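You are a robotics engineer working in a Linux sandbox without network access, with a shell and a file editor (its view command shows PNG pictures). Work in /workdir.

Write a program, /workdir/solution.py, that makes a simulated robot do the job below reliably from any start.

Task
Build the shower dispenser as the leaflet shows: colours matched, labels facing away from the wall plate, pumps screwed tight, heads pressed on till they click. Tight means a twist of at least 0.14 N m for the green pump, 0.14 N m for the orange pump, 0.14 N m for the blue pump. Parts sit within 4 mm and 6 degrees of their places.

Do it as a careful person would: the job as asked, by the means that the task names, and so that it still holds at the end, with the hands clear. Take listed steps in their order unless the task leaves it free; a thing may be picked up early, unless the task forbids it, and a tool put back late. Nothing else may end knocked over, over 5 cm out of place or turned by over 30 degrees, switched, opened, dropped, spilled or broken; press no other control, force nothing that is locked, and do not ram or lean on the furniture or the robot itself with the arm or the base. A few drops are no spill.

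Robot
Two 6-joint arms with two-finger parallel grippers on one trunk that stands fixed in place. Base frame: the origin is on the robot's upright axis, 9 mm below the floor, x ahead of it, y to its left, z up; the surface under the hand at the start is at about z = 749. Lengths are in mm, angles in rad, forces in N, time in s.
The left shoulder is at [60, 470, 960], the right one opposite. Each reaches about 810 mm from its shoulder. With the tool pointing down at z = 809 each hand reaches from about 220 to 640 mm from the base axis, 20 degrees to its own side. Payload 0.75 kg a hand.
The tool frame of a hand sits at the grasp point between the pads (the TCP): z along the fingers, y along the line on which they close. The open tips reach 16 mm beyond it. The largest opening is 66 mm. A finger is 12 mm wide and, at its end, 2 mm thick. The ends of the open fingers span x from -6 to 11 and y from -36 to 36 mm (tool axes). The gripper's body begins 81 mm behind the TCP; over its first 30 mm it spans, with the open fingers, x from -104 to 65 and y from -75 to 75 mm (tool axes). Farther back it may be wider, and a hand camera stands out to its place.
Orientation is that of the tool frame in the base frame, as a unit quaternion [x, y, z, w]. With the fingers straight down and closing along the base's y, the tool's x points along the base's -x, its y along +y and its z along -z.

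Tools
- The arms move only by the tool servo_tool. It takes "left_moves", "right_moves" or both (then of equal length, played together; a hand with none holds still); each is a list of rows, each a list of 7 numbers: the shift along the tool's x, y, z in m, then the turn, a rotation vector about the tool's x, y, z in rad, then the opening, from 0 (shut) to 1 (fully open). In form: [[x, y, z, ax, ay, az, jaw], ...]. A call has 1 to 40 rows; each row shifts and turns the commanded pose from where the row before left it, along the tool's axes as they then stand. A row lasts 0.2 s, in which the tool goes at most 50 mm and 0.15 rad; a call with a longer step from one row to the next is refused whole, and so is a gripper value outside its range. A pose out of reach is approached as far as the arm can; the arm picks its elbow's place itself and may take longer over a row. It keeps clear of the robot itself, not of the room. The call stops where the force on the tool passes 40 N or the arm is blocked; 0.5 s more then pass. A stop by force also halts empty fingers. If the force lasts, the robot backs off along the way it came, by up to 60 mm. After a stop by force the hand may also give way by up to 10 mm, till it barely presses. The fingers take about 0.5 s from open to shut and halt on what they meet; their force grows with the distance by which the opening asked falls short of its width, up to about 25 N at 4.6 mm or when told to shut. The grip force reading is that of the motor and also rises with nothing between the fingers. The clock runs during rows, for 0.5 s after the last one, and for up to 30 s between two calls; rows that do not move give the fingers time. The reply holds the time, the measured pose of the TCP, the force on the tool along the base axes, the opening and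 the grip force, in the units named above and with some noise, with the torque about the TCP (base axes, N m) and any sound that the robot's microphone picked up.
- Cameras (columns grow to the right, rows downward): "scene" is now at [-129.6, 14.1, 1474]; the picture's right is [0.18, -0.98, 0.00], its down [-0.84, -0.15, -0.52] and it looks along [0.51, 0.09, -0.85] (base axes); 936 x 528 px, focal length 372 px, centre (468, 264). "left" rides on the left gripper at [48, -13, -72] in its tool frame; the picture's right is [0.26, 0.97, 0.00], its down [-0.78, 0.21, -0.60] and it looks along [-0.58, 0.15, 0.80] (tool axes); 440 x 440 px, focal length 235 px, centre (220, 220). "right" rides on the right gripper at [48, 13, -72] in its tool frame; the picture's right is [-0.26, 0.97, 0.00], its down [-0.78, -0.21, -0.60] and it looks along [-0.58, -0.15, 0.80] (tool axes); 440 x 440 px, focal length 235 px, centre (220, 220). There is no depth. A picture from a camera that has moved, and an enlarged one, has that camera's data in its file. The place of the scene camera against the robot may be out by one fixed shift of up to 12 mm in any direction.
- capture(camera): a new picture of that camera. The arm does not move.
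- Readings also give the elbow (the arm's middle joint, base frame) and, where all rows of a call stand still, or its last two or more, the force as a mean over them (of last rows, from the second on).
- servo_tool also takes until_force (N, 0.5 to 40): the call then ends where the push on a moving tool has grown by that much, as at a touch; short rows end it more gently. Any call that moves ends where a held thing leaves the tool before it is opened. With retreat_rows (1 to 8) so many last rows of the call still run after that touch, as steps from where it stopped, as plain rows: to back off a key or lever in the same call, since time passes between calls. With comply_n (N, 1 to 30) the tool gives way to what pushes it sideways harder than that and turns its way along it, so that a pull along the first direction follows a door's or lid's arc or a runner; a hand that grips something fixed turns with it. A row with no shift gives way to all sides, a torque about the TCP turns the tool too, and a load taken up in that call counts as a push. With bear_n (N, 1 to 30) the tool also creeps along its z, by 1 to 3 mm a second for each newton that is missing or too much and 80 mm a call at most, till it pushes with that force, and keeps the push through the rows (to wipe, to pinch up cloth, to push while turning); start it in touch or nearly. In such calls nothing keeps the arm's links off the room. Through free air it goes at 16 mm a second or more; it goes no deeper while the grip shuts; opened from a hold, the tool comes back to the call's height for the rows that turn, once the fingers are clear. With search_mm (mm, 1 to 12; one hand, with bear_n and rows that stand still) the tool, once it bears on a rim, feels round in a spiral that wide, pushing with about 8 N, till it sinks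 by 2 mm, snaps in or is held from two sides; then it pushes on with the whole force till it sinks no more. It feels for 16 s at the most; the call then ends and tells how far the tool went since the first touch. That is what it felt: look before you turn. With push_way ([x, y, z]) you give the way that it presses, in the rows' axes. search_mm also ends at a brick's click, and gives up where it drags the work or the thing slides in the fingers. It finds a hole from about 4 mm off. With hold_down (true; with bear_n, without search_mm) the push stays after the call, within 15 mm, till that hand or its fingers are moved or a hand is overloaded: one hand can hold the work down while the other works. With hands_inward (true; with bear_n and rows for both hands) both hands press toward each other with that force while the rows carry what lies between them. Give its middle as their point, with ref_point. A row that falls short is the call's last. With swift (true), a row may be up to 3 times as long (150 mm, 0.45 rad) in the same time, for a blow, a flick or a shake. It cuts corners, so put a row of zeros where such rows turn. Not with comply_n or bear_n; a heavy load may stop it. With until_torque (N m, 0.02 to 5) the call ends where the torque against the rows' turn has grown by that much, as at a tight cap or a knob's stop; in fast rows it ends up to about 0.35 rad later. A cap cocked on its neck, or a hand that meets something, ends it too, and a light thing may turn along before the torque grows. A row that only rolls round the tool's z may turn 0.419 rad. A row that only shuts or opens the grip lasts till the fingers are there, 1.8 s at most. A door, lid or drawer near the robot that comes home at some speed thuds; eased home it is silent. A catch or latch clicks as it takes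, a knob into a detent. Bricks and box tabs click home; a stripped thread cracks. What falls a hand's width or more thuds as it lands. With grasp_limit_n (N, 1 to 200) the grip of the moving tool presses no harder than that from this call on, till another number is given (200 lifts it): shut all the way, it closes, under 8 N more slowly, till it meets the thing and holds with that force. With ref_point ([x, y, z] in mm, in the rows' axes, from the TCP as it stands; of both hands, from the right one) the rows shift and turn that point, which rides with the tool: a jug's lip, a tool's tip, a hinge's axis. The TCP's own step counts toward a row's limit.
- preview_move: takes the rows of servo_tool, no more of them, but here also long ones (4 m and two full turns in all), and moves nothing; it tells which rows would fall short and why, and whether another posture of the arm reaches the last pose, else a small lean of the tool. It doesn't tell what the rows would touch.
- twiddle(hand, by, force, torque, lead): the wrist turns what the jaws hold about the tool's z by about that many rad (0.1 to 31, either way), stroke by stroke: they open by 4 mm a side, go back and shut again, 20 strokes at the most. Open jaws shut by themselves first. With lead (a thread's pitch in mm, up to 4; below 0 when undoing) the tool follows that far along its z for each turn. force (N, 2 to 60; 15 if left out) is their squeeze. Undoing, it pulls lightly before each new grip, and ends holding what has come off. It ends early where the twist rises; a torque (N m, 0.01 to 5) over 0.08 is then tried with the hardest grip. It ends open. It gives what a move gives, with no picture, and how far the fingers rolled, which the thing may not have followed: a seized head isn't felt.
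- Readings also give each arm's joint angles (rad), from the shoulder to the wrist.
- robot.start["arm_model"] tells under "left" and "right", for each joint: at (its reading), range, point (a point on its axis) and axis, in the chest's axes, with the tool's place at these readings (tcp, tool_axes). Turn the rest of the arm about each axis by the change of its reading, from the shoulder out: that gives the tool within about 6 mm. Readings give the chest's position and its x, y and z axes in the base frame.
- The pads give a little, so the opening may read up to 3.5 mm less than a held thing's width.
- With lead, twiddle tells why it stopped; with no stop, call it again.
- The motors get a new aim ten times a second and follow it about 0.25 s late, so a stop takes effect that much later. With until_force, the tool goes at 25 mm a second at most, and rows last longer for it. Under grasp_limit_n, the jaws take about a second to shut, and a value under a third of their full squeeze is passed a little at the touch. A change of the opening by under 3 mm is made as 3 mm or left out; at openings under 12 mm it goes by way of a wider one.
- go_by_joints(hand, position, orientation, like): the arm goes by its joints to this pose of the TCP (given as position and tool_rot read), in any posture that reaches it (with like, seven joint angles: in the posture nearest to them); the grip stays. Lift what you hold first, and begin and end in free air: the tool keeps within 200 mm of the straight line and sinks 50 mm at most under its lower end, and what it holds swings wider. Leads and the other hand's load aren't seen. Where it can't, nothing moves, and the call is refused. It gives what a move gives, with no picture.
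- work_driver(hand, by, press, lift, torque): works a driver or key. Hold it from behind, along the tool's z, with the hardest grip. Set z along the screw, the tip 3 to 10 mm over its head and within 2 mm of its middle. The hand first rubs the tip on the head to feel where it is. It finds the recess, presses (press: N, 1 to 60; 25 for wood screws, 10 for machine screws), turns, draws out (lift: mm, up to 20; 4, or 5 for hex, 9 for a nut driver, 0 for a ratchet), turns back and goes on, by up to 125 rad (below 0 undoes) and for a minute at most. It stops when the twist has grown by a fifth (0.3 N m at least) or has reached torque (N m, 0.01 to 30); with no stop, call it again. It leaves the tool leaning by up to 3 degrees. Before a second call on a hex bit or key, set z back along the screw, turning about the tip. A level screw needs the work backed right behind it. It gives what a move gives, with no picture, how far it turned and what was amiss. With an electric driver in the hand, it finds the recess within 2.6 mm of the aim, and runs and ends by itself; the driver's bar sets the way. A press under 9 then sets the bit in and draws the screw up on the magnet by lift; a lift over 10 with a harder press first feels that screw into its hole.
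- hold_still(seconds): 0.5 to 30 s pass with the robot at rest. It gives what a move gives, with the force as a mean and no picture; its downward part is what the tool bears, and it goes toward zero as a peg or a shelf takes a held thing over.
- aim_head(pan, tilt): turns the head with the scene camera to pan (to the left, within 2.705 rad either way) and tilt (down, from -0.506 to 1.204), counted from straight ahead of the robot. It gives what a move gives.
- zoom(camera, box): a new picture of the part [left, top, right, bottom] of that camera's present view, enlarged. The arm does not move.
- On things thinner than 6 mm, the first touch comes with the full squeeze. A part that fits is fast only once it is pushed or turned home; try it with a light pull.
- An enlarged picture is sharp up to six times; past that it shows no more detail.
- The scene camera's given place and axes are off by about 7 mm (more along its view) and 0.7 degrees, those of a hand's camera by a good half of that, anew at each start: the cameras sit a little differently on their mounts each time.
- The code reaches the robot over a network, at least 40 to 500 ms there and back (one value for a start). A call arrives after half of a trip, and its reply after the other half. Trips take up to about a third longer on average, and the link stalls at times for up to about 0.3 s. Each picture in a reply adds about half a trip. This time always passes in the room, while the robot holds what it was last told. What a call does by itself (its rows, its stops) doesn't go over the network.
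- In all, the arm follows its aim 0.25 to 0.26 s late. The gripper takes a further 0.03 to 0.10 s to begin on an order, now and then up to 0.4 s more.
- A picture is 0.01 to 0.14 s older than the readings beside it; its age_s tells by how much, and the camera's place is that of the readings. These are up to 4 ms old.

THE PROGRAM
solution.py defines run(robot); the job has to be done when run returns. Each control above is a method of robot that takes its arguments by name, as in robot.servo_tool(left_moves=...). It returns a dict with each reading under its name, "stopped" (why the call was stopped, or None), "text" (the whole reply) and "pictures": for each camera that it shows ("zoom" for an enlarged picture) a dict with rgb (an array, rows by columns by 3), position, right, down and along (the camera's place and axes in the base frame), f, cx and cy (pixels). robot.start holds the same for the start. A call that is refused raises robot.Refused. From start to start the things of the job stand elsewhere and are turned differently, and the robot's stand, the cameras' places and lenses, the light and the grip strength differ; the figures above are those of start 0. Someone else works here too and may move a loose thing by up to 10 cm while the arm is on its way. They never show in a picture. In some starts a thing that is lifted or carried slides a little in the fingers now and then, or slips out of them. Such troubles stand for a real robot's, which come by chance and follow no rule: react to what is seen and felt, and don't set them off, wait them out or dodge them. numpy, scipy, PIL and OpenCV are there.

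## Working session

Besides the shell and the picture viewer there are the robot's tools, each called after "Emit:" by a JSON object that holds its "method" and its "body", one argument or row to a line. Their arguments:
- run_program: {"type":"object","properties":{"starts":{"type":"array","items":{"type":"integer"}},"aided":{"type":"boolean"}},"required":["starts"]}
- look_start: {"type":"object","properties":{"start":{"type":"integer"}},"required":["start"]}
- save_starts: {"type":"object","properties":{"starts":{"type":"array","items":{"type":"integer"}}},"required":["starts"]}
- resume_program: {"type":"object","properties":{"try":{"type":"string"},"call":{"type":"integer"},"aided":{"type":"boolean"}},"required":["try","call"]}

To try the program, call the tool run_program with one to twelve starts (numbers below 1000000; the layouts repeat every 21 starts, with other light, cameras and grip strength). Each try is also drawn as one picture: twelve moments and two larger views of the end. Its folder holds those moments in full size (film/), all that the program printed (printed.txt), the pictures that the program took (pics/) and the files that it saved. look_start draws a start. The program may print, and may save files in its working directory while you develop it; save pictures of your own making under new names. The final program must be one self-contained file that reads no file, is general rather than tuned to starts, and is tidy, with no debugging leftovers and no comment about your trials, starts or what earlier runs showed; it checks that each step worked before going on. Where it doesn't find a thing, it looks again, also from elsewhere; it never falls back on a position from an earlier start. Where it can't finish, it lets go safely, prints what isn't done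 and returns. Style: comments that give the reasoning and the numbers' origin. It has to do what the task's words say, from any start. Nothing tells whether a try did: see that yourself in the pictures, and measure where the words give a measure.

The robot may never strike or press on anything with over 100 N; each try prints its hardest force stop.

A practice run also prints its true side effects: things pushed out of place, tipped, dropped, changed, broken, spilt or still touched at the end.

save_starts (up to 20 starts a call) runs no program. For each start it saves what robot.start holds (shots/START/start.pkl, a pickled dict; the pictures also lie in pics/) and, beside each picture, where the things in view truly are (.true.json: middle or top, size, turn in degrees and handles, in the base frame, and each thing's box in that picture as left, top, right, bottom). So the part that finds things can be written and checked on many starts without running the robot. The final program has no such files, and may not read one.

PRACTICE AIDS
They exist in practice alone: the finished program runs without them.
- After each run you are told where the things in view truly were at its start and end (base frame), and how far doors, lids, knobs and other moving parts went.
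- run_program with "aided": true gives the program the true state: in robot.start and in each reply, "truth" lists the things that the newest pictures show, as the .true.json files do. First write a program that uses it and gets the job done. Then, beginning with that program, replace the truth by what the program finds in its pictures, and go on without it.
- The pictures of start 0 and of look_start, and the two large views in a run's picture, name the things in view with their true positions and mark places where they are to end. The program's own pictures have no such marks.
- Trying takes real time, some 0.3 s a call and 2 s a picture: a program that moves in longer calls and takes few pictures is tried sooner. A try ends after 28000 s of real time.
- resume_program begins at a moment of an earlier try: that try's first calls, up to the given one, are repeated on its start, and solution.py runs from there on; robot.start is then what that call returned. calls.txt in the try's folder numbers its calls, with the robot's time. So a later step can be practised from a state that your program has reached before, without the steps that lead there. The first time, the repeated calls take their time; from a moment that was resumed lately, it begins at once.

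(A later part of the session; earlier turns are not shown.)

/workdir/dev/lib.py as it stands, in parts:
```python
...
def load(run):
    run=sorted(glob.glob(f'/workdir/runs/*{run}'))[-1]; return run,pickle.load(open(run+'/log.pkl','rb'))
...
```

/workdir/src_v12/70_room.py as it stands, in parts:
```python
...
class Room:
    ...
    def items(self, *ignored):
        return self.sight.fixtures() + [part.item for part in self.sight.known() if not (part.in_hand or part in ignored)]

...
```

View /workdir/runs/090_start212/film.png

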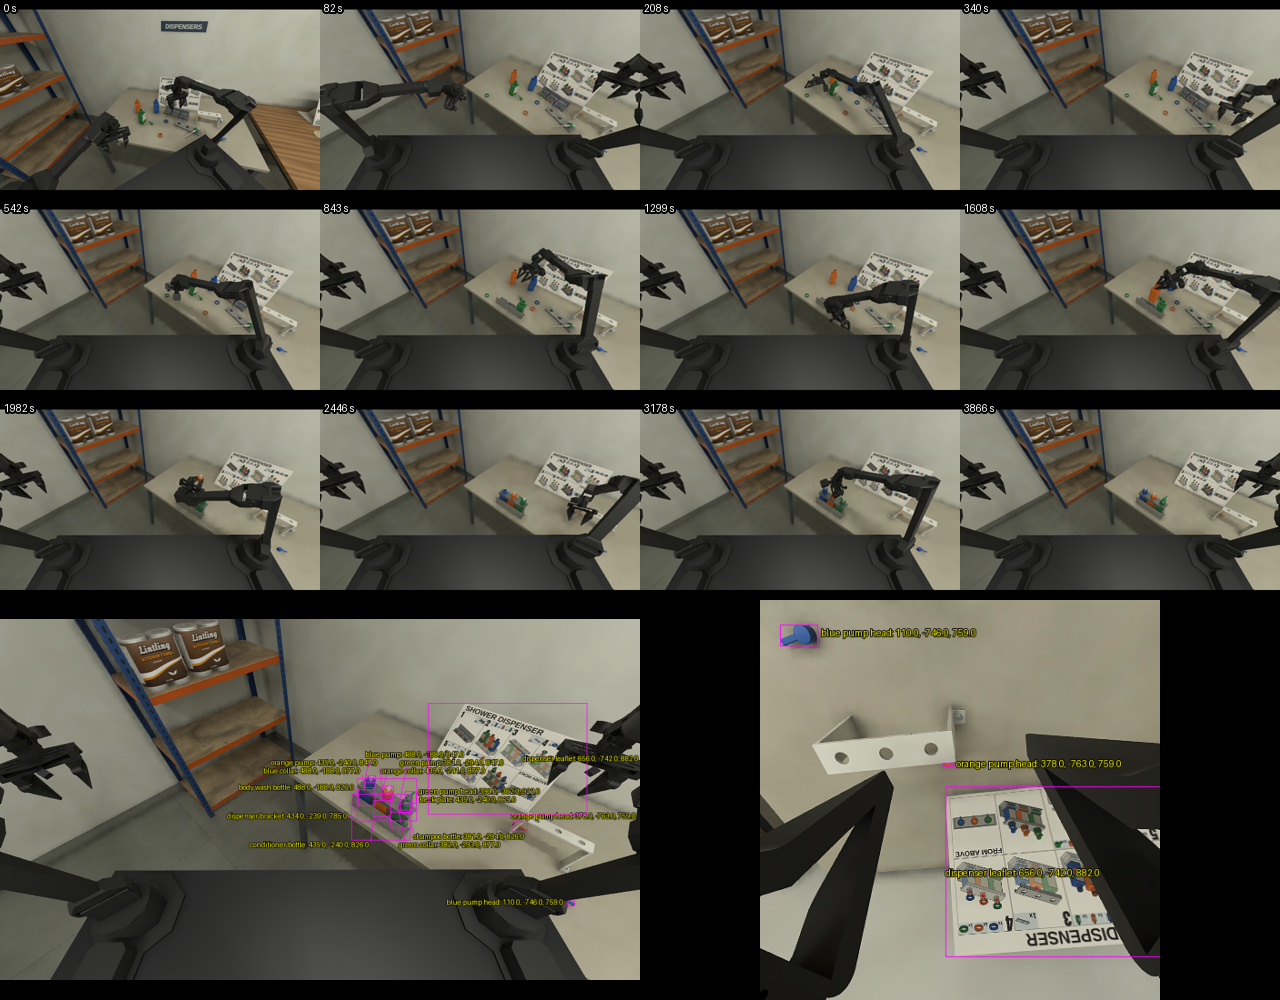

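```bash
cd /workdir; cat src/40_kinematics.py src/75_grasps.py
```

```text
# ---------------------------------------------------------------------------------------------
# Arm kinematics. Link lengths and joint ranges are those of robot.start["arm_model"], whose third
# joint is a dummy; the six others are waist, shoulder, elbow, forearm roll, wrist pitch and roll.
# ---------------------------------------------------------------------------------------------

UPPER_ARM, UPPER_ARM_KINK, FOREARM, HAND = 305.85, 0.19596, 300.0, 199.8
# The ranges keep a margin (the shoulder's is its sag), and keep elbow and wrist bent, away from singular postures.
JOINT_LOW = np.array([-1.3, -1.1, 0.42, -2.8, 0.25, -2.92])
JOINT_HIGH = np.array([1.6, 1.225, 2.9, 2.8, 2.12, 2.92])


def chain(side, q):
    """Points and axes of the six joints, and the tool's pose, by the nominal model (side: right 1, left -1)."""
    waist = shift(60, -470 * side, 960) @ turn("z", side * q[0])
    elbow = waist @ turn("y", q[1] + UPPER_ARM_KINK) @ shift(z=UPPER_ARM) @ turn("y", q[2] - UPPER_ARM_KINK)
    wrist = elbow @ shift(z=FOREARM) @ turn("z", side * q[3])
    tool = wrist @ turn("y", q[4]) @ turn("z", side * q[5]) @ shift(z=HAND)
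    points = np.array([T[:3, 3] for T in (waist, waist, elbow, wrist, wrist, wrist)])
    axes = np.array([side * waist[:3, 2], waist[:3, 1], waist[:3, 1],
                     side * wrist[:3, 2], wrist[:3, 1], side * tool[:3, 2]])
    return points, axes, tool


def joints_for(side, tools):
    """Joint angles for tool poses (one or an array) by the nominal model; out of reach, the arm points at them."""
    wrist = tools[..., :3, 3] - HAND * tools[..., :3, 2] - (60, -470 * side, 960)
    span = np.minimum(np.linalg.norm(wrist, axis=-1), UPPER_ARM + FOREARM - 2)
    waist = np.arctan2(wrist[..., 1], wrist[..., 0])
    lift = np.arccos(np.clip((UPPER_ARM ** 2 + span ** 2 - FOREARM ** 2) / (2 * UPPER_ARM * span), -1, 1))
    bend = np.arccos(np.clip((span ** 2 - UPPER_ARM ** 2 - FOREARM ** 2) / (2 * UPPER_ARM * FOREARM), -1, 1))
    shoulder = np.arccos(unit(wrist)[..., 2]) - lift
    cw, sw, cp, sp = (f(a)[..., None] for a in (waist, shoulder + bend) for f in (np.cos, np.sin))
    outward = cw * tools[..., 0, :3] + sw * tools[..., 1, :3]
    x = cp * outward - sp * tools[..., 2, :3]
    y = cw * tools[..., 1, :3] - sw * tools[..., 0, :3]
    z = sp * outward + cp * tools[..., 2, :3]
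    return np.stack([side * waist, shoulder - UPPER_ARM_KINK, bend + UPPER_ARM_KINK,
                     side * np.arctan2(y[..., 2], x[..., 2]), np.arccos(np.clip(z[..., 2], -1, 1)),
                     side * np.arctan2(z[..., 1], -z[..., 0])], -1)


def within_range(q):
    return ((q > JOINT_LOW) & (q < JOINT_HIGH)).all(-1)


def limited(q):
    """The nearest angles that the joints can take, using up the ranges' margins."""
    return np.clip(q, JOINT_LOW - 0.08, JOINT_HIGH + 0.02)


def weight_torques(side, q):
    """Torque (N m) of the arm's own weight on each joint, taking 0.8 kg for each of its three links."""
    points, axes, tool = chain(side, q)
    middles = ((points[1] + points[2]) / 2, (points[2] + points[3]) / 2, carry(tool, (-10, 0, -110)))
    torques = np.zeros(6)
    for middle, joints in zip(middles, (2, 3, 6)):
        arm = (middle - points) / 1000
        torques[:joints] += 7.8 * (arm[:, 0] * axes[:, 1] - arm[:, 1] * axes[:, 0])[:joints]
    return torques


# ---------------------------------------------------------------------------------------------
# Choosing arm and grasp, and places to set a part down where one grasp cannot do it all
# ---------------------------------------------------------------------------------------------

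SPARE_OPENING = 13.0  # beyond a part's width, to take it and to let it go
LIFT = 20.0           # straight up from the table
HEAVY_REACH = 565.0   # with the hand farther out than this, the shoulder is too weak to lift the bracket
# Costs only rank the choices: setting a part down on its way, and clearing another out of the hand's way.
RELAY_COST, CLEARING_COST = 4.0, 9.0


class Grasp:
    """The tool's pose in a part's frame, the width between the fingers there, and how much it is disliked."""

    def __init__(self, tool, width, cost):
        self.tool, self.width, self.cost = tool, width, cost
        self.opening = min(width + SPARE_OPENING, FULL_OPENING)


def pinches(frame, width, depth, tilts, cost=0.0, floor=-FAR):
    """Grasps that close along a frame's y axis, tilted (in degrees) about that axis from straight down.

    The tips reach up to depth beyond the frame's origin, but their corners stay above the floor.
    """
    grasps = []
    for tilt, flip in itertools.product(np.radians(tilts), (0, np.pi)):
        deepest = (frame[2, 3] - floor - 6 * abs(np.sin(tilt))) / max(np.cos(tilt), 0.1)
        tool = frame @ turn("y", np.pi + tilt) @ turn("z", flip) @ shift(-TIP_SIDE, 0, min(depth, deepest) - TIP_REACH)
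        grasps.append(Grasp(tool, width, cost))
    return grasps


@functools.lru_cache(maxsize=None)
def grasps_for(part):
    kind, across, leaning = part.kind, turn("z", np.pi / 2), np.arange(-60, 61, 10)
    if kind == "bottle":
        # It is taken just below its shoulder. One that has fallen over may be in reach only by its neck or its foot.
        by_body = [pinches(shift(z=height) @ axis, width, depth, tilts, cost + (width - 46) / 12)
                   for height, depth, tilts, cost in ((101, 17, range(-90, 91, 15), 0), (35, 12, range(100, 261, 20), 6))
                   for axis, width in ((np.eye(4), 46), (across, 52))]
        by_neck = [pinches(shift(z=133) @ turn("z", a), 24, 11, (-85, -65, -45, 45, 65, 85), 5, SHOULDER + 3)
                   for a in full_circle(16)[:8]]
        return sum(by_body + by_neck, [])
    if kind == "bracket":
        # It is taken by its wall plate, or by the two walls between neighbouring pockets.
        by_pockets = [pinches(shift(x, 5, 26) @ across, 21, 8, (-20, -30, -45), 2) for x in (-37.5, 37.5)]
        by_wall = [pinches(shift(x, 30.5, 54), 3, 16, np.arange(-70, 71, 10), abs(x) / 15, LIP + 3) for x in (-45, 0, 45)]
        return sum(by_pockets + by_wall, [])
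    if kind == "plate":
        # It is taken by its long edges, or, with no room beside it, through two neighbouring holes.
        by_holes = [pinches(shift(x, 0, PLATE_TOP) @ across, 48, 7, (-30, -15, 0, 15, 30), 4) for x in (-37.5, 37.5)]
        return sum(by_holes + [pinches(shift(x, 0, 9), 54, 9, leaning, abs(x) / 12, 2) for x in (-25, 0, 25)], [])
    if kind == "collar":
        return pinches(shift(z=5), 37, 4, leaning, 0, 1.2)
    if kind == "pump":
        # It is taken across its cap, or, with no room on one side, by the cap's edge from top to bottom.
        by_sides = [pinches(shift(z=10.5), 34, depth, np.arange(-130, 131, 10), cost) for depth, cost in ((10, 0), (4, 3))]
        grasps = sum(by_sides, pinches(shift(z=CAP_TOP / 2) @ turn("x", np.pi / 2), CAP_TOP, -9, (60, 120), 4))
        for grasp in grasps:
            grasp.cost += 3 * (grasp.tool[2, 0] < -0.4)  # the end of a tube on the camera's own side is out of its view
        return grasps
    # A head is taken beside its spout; the more the fingers lean over that, the less askew they can be.
    grasps = sum((pinches(shift(z=10) @ across @ turn("z", a), 22, 8, leaning[leaning >= 85 * abs(a) - 60], 2 * abs(a), 2.5)
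                  for a in (0, -0.23, 0.23, -0.55, 0.55)), [])
    # At the very end of the reach the fingertips just nip its back, as flat as the hand's camera lets them.
    grasps += sum((pinches(shift(z=13) @ across @ turn("z", a), 22, 0, [53], 8) for a in np.linspace(-0.8, 0.8, 7)), [])
    # One that has fallen over is taken from the spout's tip to its back, which rights it from its side,
    # or else by its two faces or above its spout, to be laid on its side.
    for rests, middle, axis, width, depth, floor in ((part.rests[:3], (0, -11.5, 14.5), np.eye(4), 44, 8, 1.5),
                                                     (part.rests[1:3], (0, 0, HEAD_TOP / 2), across, HEAD_TOP, 8, 3),
                                                     (part.rests[3:], (0, 0, 0), np.eye(4), 22, 5, 7.5)):
        for rest in rests:
            lying = pinches(shift(*carry(rest, middle)[:2], floor + 9) @ axis, width, depth, leaning, floor=floor)
            grasps += [Grasp(inverse(rest) @ grasp.tool, width, 5) for grasp in lying]
    return grasps


def equivalents(part, T):
    """Poses at which the part looks just as it does at T; a lying round part's y axis stays about level."""
    if not part.round:
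        return np.array([T @ turn("z", a) for a in full_circle(2 if part.kind == "plate" else 1)])
    row, spins = 0, full_circle(24)
    if abs(T[2, 2]) < 0.9:
        row, spins = 2, spins[abs(np.sin(spins)) < 0.6]
    return np.array([T @ turn("z", np.arctan2(T[row, 1], T[row, 0]) + a) for a in spins])


def backed_off(tools, distance):
    """The tool's pose drawn back half along its fingers and half upwards."""
    moved = tools.copy()
    moved[..., :3, 3] += distance * unit(np.array([0, 0, 1]) - tools[..., :3, 2])
    return moved


def approach_balls(tools, opening):
    """Centres and radii of the balls that cover the hand at these poses and on its last way there."""
    balls = hand_balls(opening)
    centres = [carry_each(backed_off(tools, distance), balls) for distance in (0, 20, 45)]
    return np.concatenate(centres, -2), np.tile(balls[:, 3], 3)


def strain(q):
    """A cost that grows near the ends of the joints' ranges, with a rolled forearm, which sags, and with
    a stretched arm, which lands less exactly."""
    margin = np.maximum(np.minimum(q - JOINT_LOW, JOINT_HIGH - q), 0)
    return ((1.5 * np.exp(-margin / 0.12) + 6 * np.exp(-margin / 0.02)).sum(-1)
            + 0.3 * abs(q[..., 3]) + 4 * np.exp(-margin[..., 2] / 0.2))


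def haul(arm, part, tools):
    """The way that a part has to be dragged towards the shoulder before it can be lifted."""
    inward = (arm.model.shoulder[:3, 3] - tools[..., :3, 3] + 100 * tools[..., :3, 2]) * (1, 1, 0)
    excess = np.linalg.norm(inward, axis=-1, keepdims=True) - HEAVY_REACH
    return unit(inward) * np.maximum(excess, 0) * (part.kind == "bracket")


def reach_costs(arm, part, tools, travel, dragging=False):
    """Cost of holding the part with the tool at these poses and straight above them; infinite out of reach."""
    stages, way = np.array([tools] * 3), haul(arm, part, tools)
    stages[..., :3, 3] += [share * (way + (0, 0, travel + 10)) for share in (0, 0.5, 1)]
    q, drag = arm.model.solve(stages), np.linalg.norm(way, axis=-1)
    possible = within_range(q).all(0) & (abs(np.diff(q, axis=0)).max((0, -1)) < 0.25 + travel / 400 + drag / 150)
    costs = strain(q).max(0) + 2 * (1 + tools[..., 2, 2]) + np.sqrt(drag) / 2
    return np.where(possible & (dragging | (drag == 0)), costs, np.inf)


class Place:
    """A pose for a part on some base, the height from which it goes straight down there, a dislike,
    and the place to which it is then slid, if any."""

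    def __init__(self, base, local, travel=LIFT, cost=0.0, then=None):
        self.base, self.local, self.travel, self.cost, self.then = base, local, travel, cost, then

    @property
    def pose(self):
        return self.base.pose @ self.local


class Planner:
    """The cheapest way of one part to its goal, as a chain of grasps with stops on the table between them.

    A part that is only to be put aside makes at least one stop. What is now at its goal does not count
    then, and a way on from the stop is liked but not needed.
    """

    def __init__(self, room, part, goal, grasps, aside=False):
        self.room, self.part, self.goal, self.grasps, self.aside = room, part, goal, grasps, aside
        self.tools = np.array([grasp.tool for grasp in grasps])
        self.dislike = np.array([grasp.cost for grasp in grasps])
        self.openings = np.array([grasp.opening for grasp in grasps])
        self.items, self.table = room.items(part), room.sight.table
        self.spot_items = self.items + [block for owner, block in room.reserved if owner is not part]

    def _off_table(self, tools):
        """Which of these poses (any x grasps) keep the hand out of the table."""
        balls = np.array([hand_balls(opening) for opening in self.openings])
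        heights = np.einsum("...gj,gnj->...gn", tools[..., 2, :3], balls[..., :3]) + tools[..., 2, 3:]
        return (heights - balls[..., 3]).min(-1) > self.table.pose[2, 3] - 1.5

    def costs(self, place, items):
        """Cost for each arm, equivalent pose and grasp of having the hand at this place, among these items."""
        tools = equivalents(self.part, place.pose)[:, None] @ self.tools
        costs = np.array([reach_costs(arm, self.part, tools, place.travel, place.base is self.part)
                          for arm in self.room.arms])
        costs[:, ~self._off_table(tools)] = np.inf
        for opening in np.unique(self.openings):
            chosen = np.isfinite(costs).any(0) & (self.openings == opening)
            gap = clearance(items, *approach_balls(tools[chosen], opening))
            costs[:, chosen] += np.interp(gap, (-2.5, 0, 3, 10), (15, 3, 1, 0), left=np.inf)
        return np.maximum(costs, self.costs(place.then, items)) if place.then else costs

    def least_cost(self, place, items):
        return (self.costs(place, items) + self.dislike).min()

    def spots(self, rest):
        """Free places on the table for the part lying in this way; those with more room are liked better."""
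        part = self.part
        headings = full_circle({"collar": 1, "bracket": 24}.get(part.kind, 12))
        poses = level_poses(np.arange(270, 600, 40), np.arange(-440, 441, 55), headings) @ rest
        skin = carry_each(self.table.pose @ poses, part.shape.skin[::max(1, len(part.shape.skin) // 60)])
        gaps = np.minimum(clearance(self.spot_items, skin, 15) + 15, self.room.sight.inside_rim(skin).min(1) - 40)
        return [Place(self.table, T, cost=4 * np.exp(-(gap - 15) / 10)) for T, gap in zip(poses, gaps) if gap > 15]

    def _rough_costs(self, spots):
        """Costs (spots x arms x grasps) by reach alone, for spots that differ only in position and heading."""
        tools = np.array([equivalents(self.part, spot.pose) for spot in spots])[:, :, None]
        spin, grasp = np.nonzero(self._off_table(tools[0] @ self.tools))
        costs = np.full((len(spots), 2, tools.shape[1], len(self.grasps)), np.inf)
        for first, (number, arm) in itertools.product(range(0, len(spots), 200), enumerate(self.room.arms)):
            some = slice(first, first + 200)
            costs[some, number, spin, grasp] = reach_costs(arm, self.part, tools[some, spin, 0] @ self.tools[grasp], LIFT)
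        return costs.min(2)

    def cheapest(self, first_costs):
        """Given the costs (arms x grasps) of getting hold of the part: the arm's number, the grasp's
        number, and the place to take it next."""
        goal_costs = (np.minimum(self.costs(self.goal, []), 2 * CLEARING_COST) if self.aside
                      else self.costs(self.goal, self.items)).min(1)
        places, total = [self.goal], (first_costs + self.dislike + goal_costs)[None]
        if self.aside or not total.min() < first_costs.min() + goal_costs.min() + RELAY_COST:
            spots, costs = [], []
            for rest in self.part.rests:
                if more := self.spots(rest):
                    spots, costs = spots + more, [*costs, *self._rough_costs(more)]
                    places = [self.goal, *spots]
                    total = self._with_stops(first_costs, goal_costs, spots, np.array(costs))
                    if np.isfinite(total.min()):
                        break
        if not np.isfinite(total.min()):
            raise Setback(f"no grasp takes the {self.part.name} to its place")
        place, arm, grasp = np.unravel_index(total.argmin(), total.shape)
        return arm, grasp, places[place]

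    def _with_stops(self, first_costs, goal_costs, spots, costs):
        """The whole cost by way of the goal and each spot, with up to three stops. The slow test for things
        in the way is made only for the spots on the best chain, until that chain no longer changes."""
        fees, tested = np.array([spot.cost + RELAY_COST for spot in spots]), set()
        while True:
            levels = [np.concatenate([goal_costs[None], np.full(costs.shape, np.inf)])]
            for _ in range(3):
                from_spot = fees + (costs + self.dislike + levels[0].min(0)).min((1, 2))
                levels.insert(0, np.concatenate([goal_costs[None], costs + from_spot[:, None, None]]))
            if self.aside:
                levels[0][0] = np.inf
            holding, chain_of_spots = first_costs, set()
            for onward in levels:
                spot = (holding + self.dislike + onward).min((1, 2)).argmin() - 1
                if spot < 0:
                    break
                holding = costs[spot]
                chain_of_spots.add(spot)
            if chain_of_spots <= tested:
                return first_costs + self.dislike + levels[0]
            for spot in chain_of_spots - tested:
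                costs[spot] = self.costs(spots[spot], self.spot_items).min(1)
            tested |= chain_of_spots
```

```bash
cd /workdir; cat src/80_handler.py
```

```text
# ---------------------------------------------------------------------------------------------
# Taking and putting parts
# ---------------------------------------------------------------------------------------------

READY = 75.0  # the hand looks at a part from this far back before it takes it, and after it has let go
PUSH_GAP = 10.0  # between a part and the bottle that comes down to push it
TIPS = np.array([TIP_SIDE, 0, TIP_REACH])


def settle(arm, tool, within, point=TIPS):
    """Comes to a pose in stages, and corrects until a point of the tool is that close across the table."""
    back = unit(arm.model.pose[:3, 3] - tool[:3, 3])
    arm.move(arm.line_to(shift(*8 * back) @ tool), SLOW)
    home_in(arm, tool, within, point)


def home_in(arm, tool, within, point):
    for _ in range(4):
        arm.move([arm.nearest(tool, point)], CREEP)
        if np.linalg.norm((carry(arm.model.pose, point) - carry(tool, point)) * (1, 1, 0.25)) < within:
            break


def withdraw(arm):
    arm.move(arm.line_to(backed_off(arm.model.pose, READY)), SLOW)


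@contextlib.contextmanager
def venture(arm):
    """If anything goes wrong in the tight spot that the hand now enters, it comes straight back out."""
    start = arm.model.pose
    try:
        yield
    except Setback:
        if arm.jaw == 0 and not arm.held:
            arm.set_jaw(arm.opening + SPARE_OPENING)
        arm.move(arm.line_to(start), SLOW)
        raise


class Handler(Scout):
    """Takes parts and puts them down. destinations holds the place at which each part is to end."""

    def __init__(self, robot):
        super().__init__(robot)
        self.destinations = {}

    def clearable(self, part):
        """The things that may be put aside to make room for a part."""
        waiting = [part, *(owner for owner, _ in self.room.reserved)]
        return [other for other in self.sight.loose() if other not in waiting]

    def choose_grasp(self, part, goal, aside, inertia):
        """The arm and grasp that best get the part to the goal; inertia is the cost of a rad of joint travel."""
        planner = Planner(self.room, part, goal, grasps_for(part), aside)
        here, poses = Place(part, np.eye(4), goal.travel if part.holder else LIFT), equivalents(part, part.pose)
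        costs = np.minimum(planner.costs(here, planner.items),
                           planner.costs(here, self.room.items(part, *self.clearable(part))) + CLEARING_COST)
        ready = backed_off(poses[:, None] @ planner.tools, READY)
        costs += [inertia * np.linalg.norm(arm.model.solve(ready) - arm.q, axis=-1) for arm in self.arms]
        try:
            number, choice, _ = planner.cheapest(costs.min(1))
        except Setback:
            self.examine(part)  # the next try is not to fail on the same mistake in the map
            raise
        # The map takes over that one of the part's equivalent poses to which the grasp belongs.
        self.kalman.reframe(part, inverse(part.pose) @ poses[costs[number, :, choice].argmin()])
        trace("plan", self, part, self.arms[number], planner.grasps[choice], costs[number, :, choice].min())
        return self.arms[number], planner.grasps[choice]

    def make_room(self, arm, part, grasp):
        """Puts aside the first thing that lies on the part, or in its way or the hand's. Returns whether there was one."""
        tool = part.pose @ grasp.tool
        centres, radii = approach_balls(tool, grasp.opening)
        drag = haul(arm, part, tool)
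        lifted = [(part.shape, shift(z=height) @ part.pose) for height in range(4, 40, 4)]
        dragged = [(part.shape, shift(*share * drag) @ part.pose) for share in (0.25, 0.5, 0.75, 1) if drag.any()]
        for other in self.clearable(part):
            skin = carry(other.pose, other.shape.skin)
            if min(clearance([other.item], centres, radii - 1), clearance(lifted, skin, -0.5),
                   clearance(dragged, skin, 8)) <= 0:
                around = part.surroundings(25)
                needed = np.vstack([around, around + drag, centres - radii[:, None], centres + radii[:, None]])
                self.room.reserved.append((part, (block_shape(needed.min(0), needed.max(0), TABLE), np.eye(4))))
                try:
                    self.put_aside(other)
                finally:
                    self.room.reserved.pop()
                return True
        return False

    def put_aside(self, part):
        trace("say", "ASIDE", part.name)
        arm = self.pick(part, self.destinations[part], aside=True)
        self.set_down(arm, self.carry_on(arm, self.destinations[part], aside=True))

    def pick(self, part, goal, aside=False):
        """Takes the part and lifts it. Returns the arm."""
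        if part in self.lost or not part.known:
            self.search(part)
        seen = False
        for _ in range(9):
            # Once the hand is there, it keeps its grasp unless another is much better.
            arm, grasp = self.choose_grasp(part, goal, aside, 2 if seen else 0.2)
            ready = limited(arm.model.solve(backed_off(part.pose @ grasp.tool, READY)))
            if self.make_room(arm, part, grasp):
                seen = False
            elif seen and abs(ready - arm.q).max() < 0.15:
                grasp.cost += 2  # if this grasp does not get the job done, others get their turn
                with venture(arm):
                    self.grip(arm, part, grasp, goal.travel if part.holder else LIFT)
                return arm
            else:
                arm.jaw = FULL_OPENING
                self.travel(arm, ready)
                seen = self.confirm(arm, part)
        raise Setback(f"the {part.name} does not keep still")

    def grip(self, arm, part, grasp, travel):
        """Closes in on the part, with a last look just before the fingers pass it, grips it and lifts it."""
        arm.jaw, planned = grasp.opening, part.pose @ grasp.tool
        settle(arm, backed_off(planned, 36 if part.kind in ("bottle", "bracket") else 24), 1.5)
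        there = self.look(arm, parts=[part])[1][part]
        tool = part.pose @ grasp.tool
        if there is False or np.linalg.norm(tool[:3, 3] - planned[:3, 3]) > 5:
            raise Setback(f"the {part.name} has moved")
        arm.move(arm.line_to(backed_off(tool, 8)), SLOW)
        arm.move(arm.line_to(tool), CREEP, touching=True)
        arm.set_jaw(0)
        trace("gripped", self, part, arm, grasp)
        if not max(grasp.width - 5, EMPTY) < arm.opening < grasp.width + 3:
            raise Setback(f"the fingers missed the {part.name}")
        self.kalman.loosen(part, [2, 2, 0.5, 0.005, 0.005, 0.1], shift(*tool[:3, 3]))
        self.kalman.hand_over(part, arm.model)
        arm.held, arm.taken_at = part, tool
        if (drag := haul(arm, part, tool)).any():
            arm.taken_at = shift(*drag) @ tool
            arm.move(arm.line_to(shift(z=2) @ arm.taken_at), CREEP, touching=True)
        # It goes straight up, unless something overhangs it; then it leaves the way that the hand came.
        upright, slanted = arm.line_to(shift(z=travel + 15) @ arm.taken_at), arm.line_to(backed_off(arm.taken_at, 45))
        tight = travel == LIFT and self.room.gaps(arm, upright[1:]).min() < min(self.room.gaps(arm, slanted[1:]).min(), 5)
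        arm.move(slanted if tight else upright, SLOW)
        self.check_grip(arm)

    def check_grip(self, arm, touched=(), close_on=None, parts=None):
        """Sees how the part sits in the fingers, and that it still does."""
        verdicts = self.look(arm, touched, close_on, parts)[1]
        if verdicts[arm.held] is False:
            raise Setback(f"the {arm.held.name} has slipped")
        return verdicts

    @staticmethod
    def above(arm, place, height):
        """The tool's pose with its load this high above a place."""
        return shift(z=height) @ place.pose @ inverse(arm.held.local)

    def carry_on(self, arm, goal, aside=False):
        """Takes the held part to above the goal, or above the next stop on its way there. Returns that place."""
        part, number = arm.held, self.arms.index(arm)
        grasps = [Grasp(inverse(part.local), arm.opening, 0), *grasps_for(part)]
        planner, first_costs = Planner(self.room, part, goal, grasps, aside), np.full((2, len(grasps)), np.inf)
        first_costs[number, 0] = 0
        chosen = planner.cheapest(first_costs)[2]
        wanted = equivalents(part, chosen.pose)[planner.costs(chosen, planner.items)[number, :, 0].argmin()]
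        place = Place(chosen, inverse(chosen.pose) @ wanted, chosen.travel)
        trace("bring", self, part, arm, place, chosen is goal)
        self.travel(arm, arm.model.solve(self.above(arm, place, place.travel + 25)))
        return place

    def bring(self, part, goal):
        """Gets the part to above the goal. Returns the arm that holds it, and the goal as turned for that grasp."""
        for _ in range(5):
            arm = self.pick(part, goal)
            place = self.carry_on(arm, goal)
            if place.base is goal:
                return arm, place
            self.set_down(arm, place)
        raise Setback(f"the {part.name} gets no nearer to its place")

    def lower(self, arm, place, height):
        self.check_grip(arm)
        with venture(arm):
            settle(arm, self.above(arm, place, 10), 2, arm.held.local[:3, 3])
            arm.move(arm.line_to(self.above(arm, place, height)), CREEP, touching=True)

    def set_down(self, arm, place):
        """Stands the held part on the table."""
        part = arm.held
        self.lower(arm, place, -1)
        self.release(arm)
        self.sight.lay(part, inverse(self.table.pose) @ place.pose, FLAT)
        withdraw(arm)
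        self.confirm(arm, part)

    def choose_push(self, part, bottle):
        """The stroke of a bottle's flat side that leaves the part easiest to take, however it turns on
        the way: the place at which the bottle starts and the way that it goes, or None if no stroke helps."""
        taking, pushing = (Planner(self.room, thing, None, grasps_for(thing)) for thing in (part, bottle))
        items, table = self.room.items(part, bottle), self.table.pose
        middle, skin = carry(part.pose, part.anchor), carry(part.pose, part.shape.skin)

        def hardship(way, angle):
            end = shift(*middle + way) @ turn("z", angle) @ shift(*-middle) @ part.pose
            return min(taking.least_cost(Place(self.table, inverse(table) @ end), items), 20)

        best = hardship(0, 0), None
        for angle, length in grid(full_circle(24), np.arange(40, 270, 25)):
            along = turn("z", angle)
            ways = np.linspace(0, length, 6)[:, None] * along[:3, 0]
            behind = ((skin - middle) @ along[:3, 0]).min() - PUSH_GAP - bottle.shape.corners[-1, 0]
            start = shift(*(middle - table[:3, 3])[:2]) @ along @ shift(x=behind)
            if (min(clearance(items, carry(table @ start, bottle.shape.skin) + ways[:, None], 6).min(),
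                    clearance(items, middle + ways[2:], 20)) < 0 or self.sight.inside_rim(middle + ways[-1]) < 50):
                continue
            cost = length / 150 + np.mean([hardship(ways[-1], a) for a in full_circle(7)])
            for side in full_circle(4) if cost < best[0] else ():
                place = None
                for way in ways[::-1]:
                    place = Place(self.table, shift(*way) @ start @ turn("z", side), then=place)
                best = min(best, (cost + pushing.least_cost(place, items) / 4, (place, ways[-1])), key=by_cost)
        return best[1]

    def push_free(self, part):
        """Shoves a part into the open with a bottle, which reaches lower than the fingers. Returns whether it did."""
        bottles = [thing for thing in self.sight.loose() if thing.kind == "bottle"]
        bottle = min(bottles, key=lambda thing: np.linalg.norm((thing.pose - part.pose)[:3, 3]), default=None)
        if not (push := bottle and self.choose_push(part, bottle)):
            return False
        start, stroke = push
        trace("say", "NUDGE", part.name, part.pose[:2, 3], stroke)
        arm, place = self.bring(bottle, start)
        self.lower(arm, place, 3)
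        self.lost.add(part)
        end = shift(*stroke) @ self.above(arm, place, 3)
        with venture(arm):
            arm.move(arm.line_to(end), CREEP, touching=True)
        self.kalman.reset(part, None, shift(*stroke - PUSH_GAP * unit(stroke)) @ part.pose, MOVED)
        arm.move(arm.line_to(shift(z=35) @ shift(*-15 * unit(stroke)) @ end), SLOW)
        self.set_down(arm, self.carry_on(arm, self.destinations[bottle], aside=True))
        self.examine(part)
        return True

    def release(self, arm):
        part, arm.held = arm.held, None
        self.kalman.hand_over(part, None)
        self.kalman.loosen(part, [1.5, 1.5, 3, 0.04, 0.04, 0.03])
        arm.set_jaw(arm.opening + SPARE_OPENING)

    def free_hand(self, arm):
        """Sets down what the hand still holds after a setback: on a free spot, or else where it came from."""
        part = arm.held
        arm.set_jaw(0)
        if arm.opening > EMPTY:
            with contextlib.suppress(Setback):
                self.set_down(arm, self.carry_on(arm, self.destinations[part], aside=True))
                if part.kind == "head":  # one that did not go on may be upside down, which shows only in its spout
                    self.examine(part)
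        if arm.held and arm.opening > EMPTY:
            lowest = carry(arm.taken_at @ part.local, part.shape.skin)[:, 2].min()
            tool = shift(z=max(self.table.pose[2, 3] - lowest, 0) + 2) @ arm.taken_at
            self.travel(arm, arm.model.solve(shift(z=45) @ tool))
            arm.play(arm.line_to(tool), touching=True, until_force=15)
        if arm.held:
            self.release(arm)
            self.lost.add(part)
            withdraw(arm)
```

Emit:
{"method": "save_starts", "body": {
  "starts": [212,233,254,275,296,317,338,359,380,401,422,443,464,485,506,527,548,569,590,611]
}}

```text
shots/212: start.pkl, pics/000_scene.true.json, pics/000_right.true.json, pics/000_left.true.json
shots/233: start.pkl, pics/000_scene.true.json, pics/000_right.true.json, pics/000_left.true.json
shots/254: start.pkl, pics/000_scene.true.json, pics/000_right.true.json, pics/000_left.true.json
shots/275: start.pkl, pics/000_scene.true.json, pics/000_right.true.json, pics/000_left.true.json
shots/296: start.pkl, pics/000_scene.true.json, pics/000_right.true.json, pics/000_left.true.json
shots/317: start.pkl, pics/000_scene.true.json, pics/000_right.true.json, pics/000_left.true.json
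shots/338: start.pkl, pics/000_scene.true.json, pics/000_right.true.json, pics/000_left.true.json
shots/359: start.pkl, pics/000_scene.true.json, pics/000_right.true.json, pics/000_left.true.json
shots/380: start.pkl, pics/000_scene.true.json, pics/000_right.true.json, pics/000_left.true.json
shots/401: start.pkl, pics/000_scene.true.json, pics/000_right.true.json, pics/000_left.true.json
shots/422: start.pkl, pics/000_scene.true.json, pics/000_right.true.json, pics/000_left.true.json
shots/443: start.pkl, pics/000_scene.true.json, pics/000_right.true.json, pics/000_left.true.json
shots/464: start.pkl, pics/000_scene.true.json, pics/000_right.true.json, pics/000_left.true.json
shots/485: start.pkl, pics/000_scene.true.json, pics/000_right.true.json, pics/000_left.true.json
shots/506: start.pkl, pics/000_scene.true.json, pics/000_right.true.json, pics/000_left.true.json
shots/527: start.pkl, pics/000_scene.true.json, pics/000_right.true.json, pics/000_left.true.json
shots/548: start.pkl, pics/000_scene.true.json, pics/000_right.true.json, pics/000_left.true.json
shots/569: start.pkl, pics/000_scene.true.json, pics/000_right.true.json, pics/000_left.true.json
shots/590: start.pkl, pics/000_scene.true.json, pics/000_right.true.json, pics/000_left.true.json
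shots/611: start.pkl, pics/000_scene.true.json, pics/000_right.true.json, pics/000_left.true.json
```

```bash
cd /workdir; cat > dev/stands.py <<'E'
import sys,pickle,json,glob,os
import numpy as np
ns=[int(a) for a in sys.argv[1:]] or sorted(int(d) for d in os.listdir('shots'))
for n in ns:
    s=pickle.load(open(f'shots/{n}/start.pkl','rb'))
    t=json.load(open(f'shots/{n}/pics/000_scene.true.json'))
    if n==ns[0] and os.environ.get('V'): print(list(s.keys())); print(json.dumps(t)[:600])
    th=t['things'] if isinstance(t,dict) else t
    lf=[x for x in th if 'leaflet' in x['name']]
    pan=[v for k,v in s.items() if 'pan' in k]
    print(n,n%21,pan,[(x.get('middle') or x.get('top'),x.get('turn')) for x in lf],np.round(s['left_position']),np.round(s['right_position']))
E
V=1 python3 dev/stands.py 212 233 254 275 296 317 338 359 380 401 422 443 464 485 506 527 548 569 590 611 2
```

```text
['stopped', 'text', 't', 'left_position', 'left_tool_rot', 'left_ft_force', 'left_wrist_torque', 'left_opening', 'left_gripper_force', 'left_joint angles', 'left_elbow', 'right_position', 'right_tool_rot', 'right_ft_force', 'right_wrist_torque', 'right_opening', 'right_gripper_force', 'right_joint angles', 'right_elbow', 'chest position', 'chest axes', 'head pan, tilt', 'pictures', 'arm_model']
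{"time_s": 0.0, "things": [{"name": "dispenser bracket", "centre": [512.0, -599.0, 785.0], "size": [236.0, 64.0, 70.0], "yaw": -146.0, "tilt": 0, "foot_top_z": [750.0, 820.0], "box": [477, 278, 555, 327]}, {"name": "shampoo bottle", "centre": [590.0, -289.0, 822.0], "size": [52.0, 46.0, 145.0], "yaw": -55.0, "tilt": 0, "foot_top_z": [750.0, 895.0], "box": [402, 291, 427, 337]}, {"name": "green collar", "centre": [571.0, -65.0, 754.0], "size": [38.0, 36.0, 9.0], "yaw": 115.0, "tilt": 0, "foot_top_z": [750.0, 759.0]}, {"name": "conditioner bottle", "centre": [740.0, -313.0, 822.0], "size": [52.0
212 2 [[-0.531, 0.609]] [] [284. -47. 971.] [ 348. -456. 1024.]
233 2 [[-0.047, 0.939]] [(None, None)] [ 320.  150. 1038.] [ 391. -142.  964.]
254 2 [[0.262, 0.787]] [] [ 261.  124. 1069.] [340. -90. 988.]
275 2 [[0.241, 0.805]] [] [ 311.  168. 1092.] [339. -92. 970.]
296 2 [[0.216, 0.789]] [] [ 343.  238. 1060.] [ 332. -120. 1037.]
317 2 [[0.068, 1.018]] [] [ 357.  216. 1033.] [ 337. -102.  970.]
338 2 [[-0.01, 1.033]] [] [ 459.  332. 1015.] [ 278.  -78. 1066.]
359 2 [[0.147, 0.766]] [] [ 350.  229. 1077.] [ 343.  -82. 1007.]
380 2 [[0.058, 0.726]] [] [362. 256. 996.] [ 272.  -94. 1076.]
401 2 [[-0.133, 1.08]] [] [ 298.  190. 1097.] [ 332. -119.  992.]
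422 2 [[0.286, 0.846]] [] [ 375.  183. 1014.] [346. -61. 981.]
443 2 [[0.211, 0.93]] [] [ 368.  254. 1087.] [ 280.  -69. 1043.]
464 2 [[-0.073, 0.75]] [] [ 351.  226. 1043.] [ 345.  -71. 1010.]
485 2 [[0.108, 0.813]] [] [383. 255. 985.] [ 280.  -67. 1037.]
506 2 [[-0.038, 0.902]] [] [ 418.  285. 1046.] [ 340.  -91. 1015.]
527 2 [[-0.023, 0.857]] [] [ 315.  159. 1050.] [345. -66. 959.]
548 2 [[0.023, 0.881]] [] [ 400.  293. 1004.] [ 346.  -67. 1004.]
569 2 [[0.237, 0.864]] [] [409. 266. 996.] [ 330. -124. 1012.]
590 2 [[0.291, 0.983]] [] [ 363.  207. 1046.] [ 328. -128.  994.]
611 2 [[0.136, 0.984]] [] [ 303.  182. 1083.] [ 333. -114. 1000.]
2 2 [[-0.045, 0.777]] [] [403. 231. 988.] [342. -84. 984.]
```

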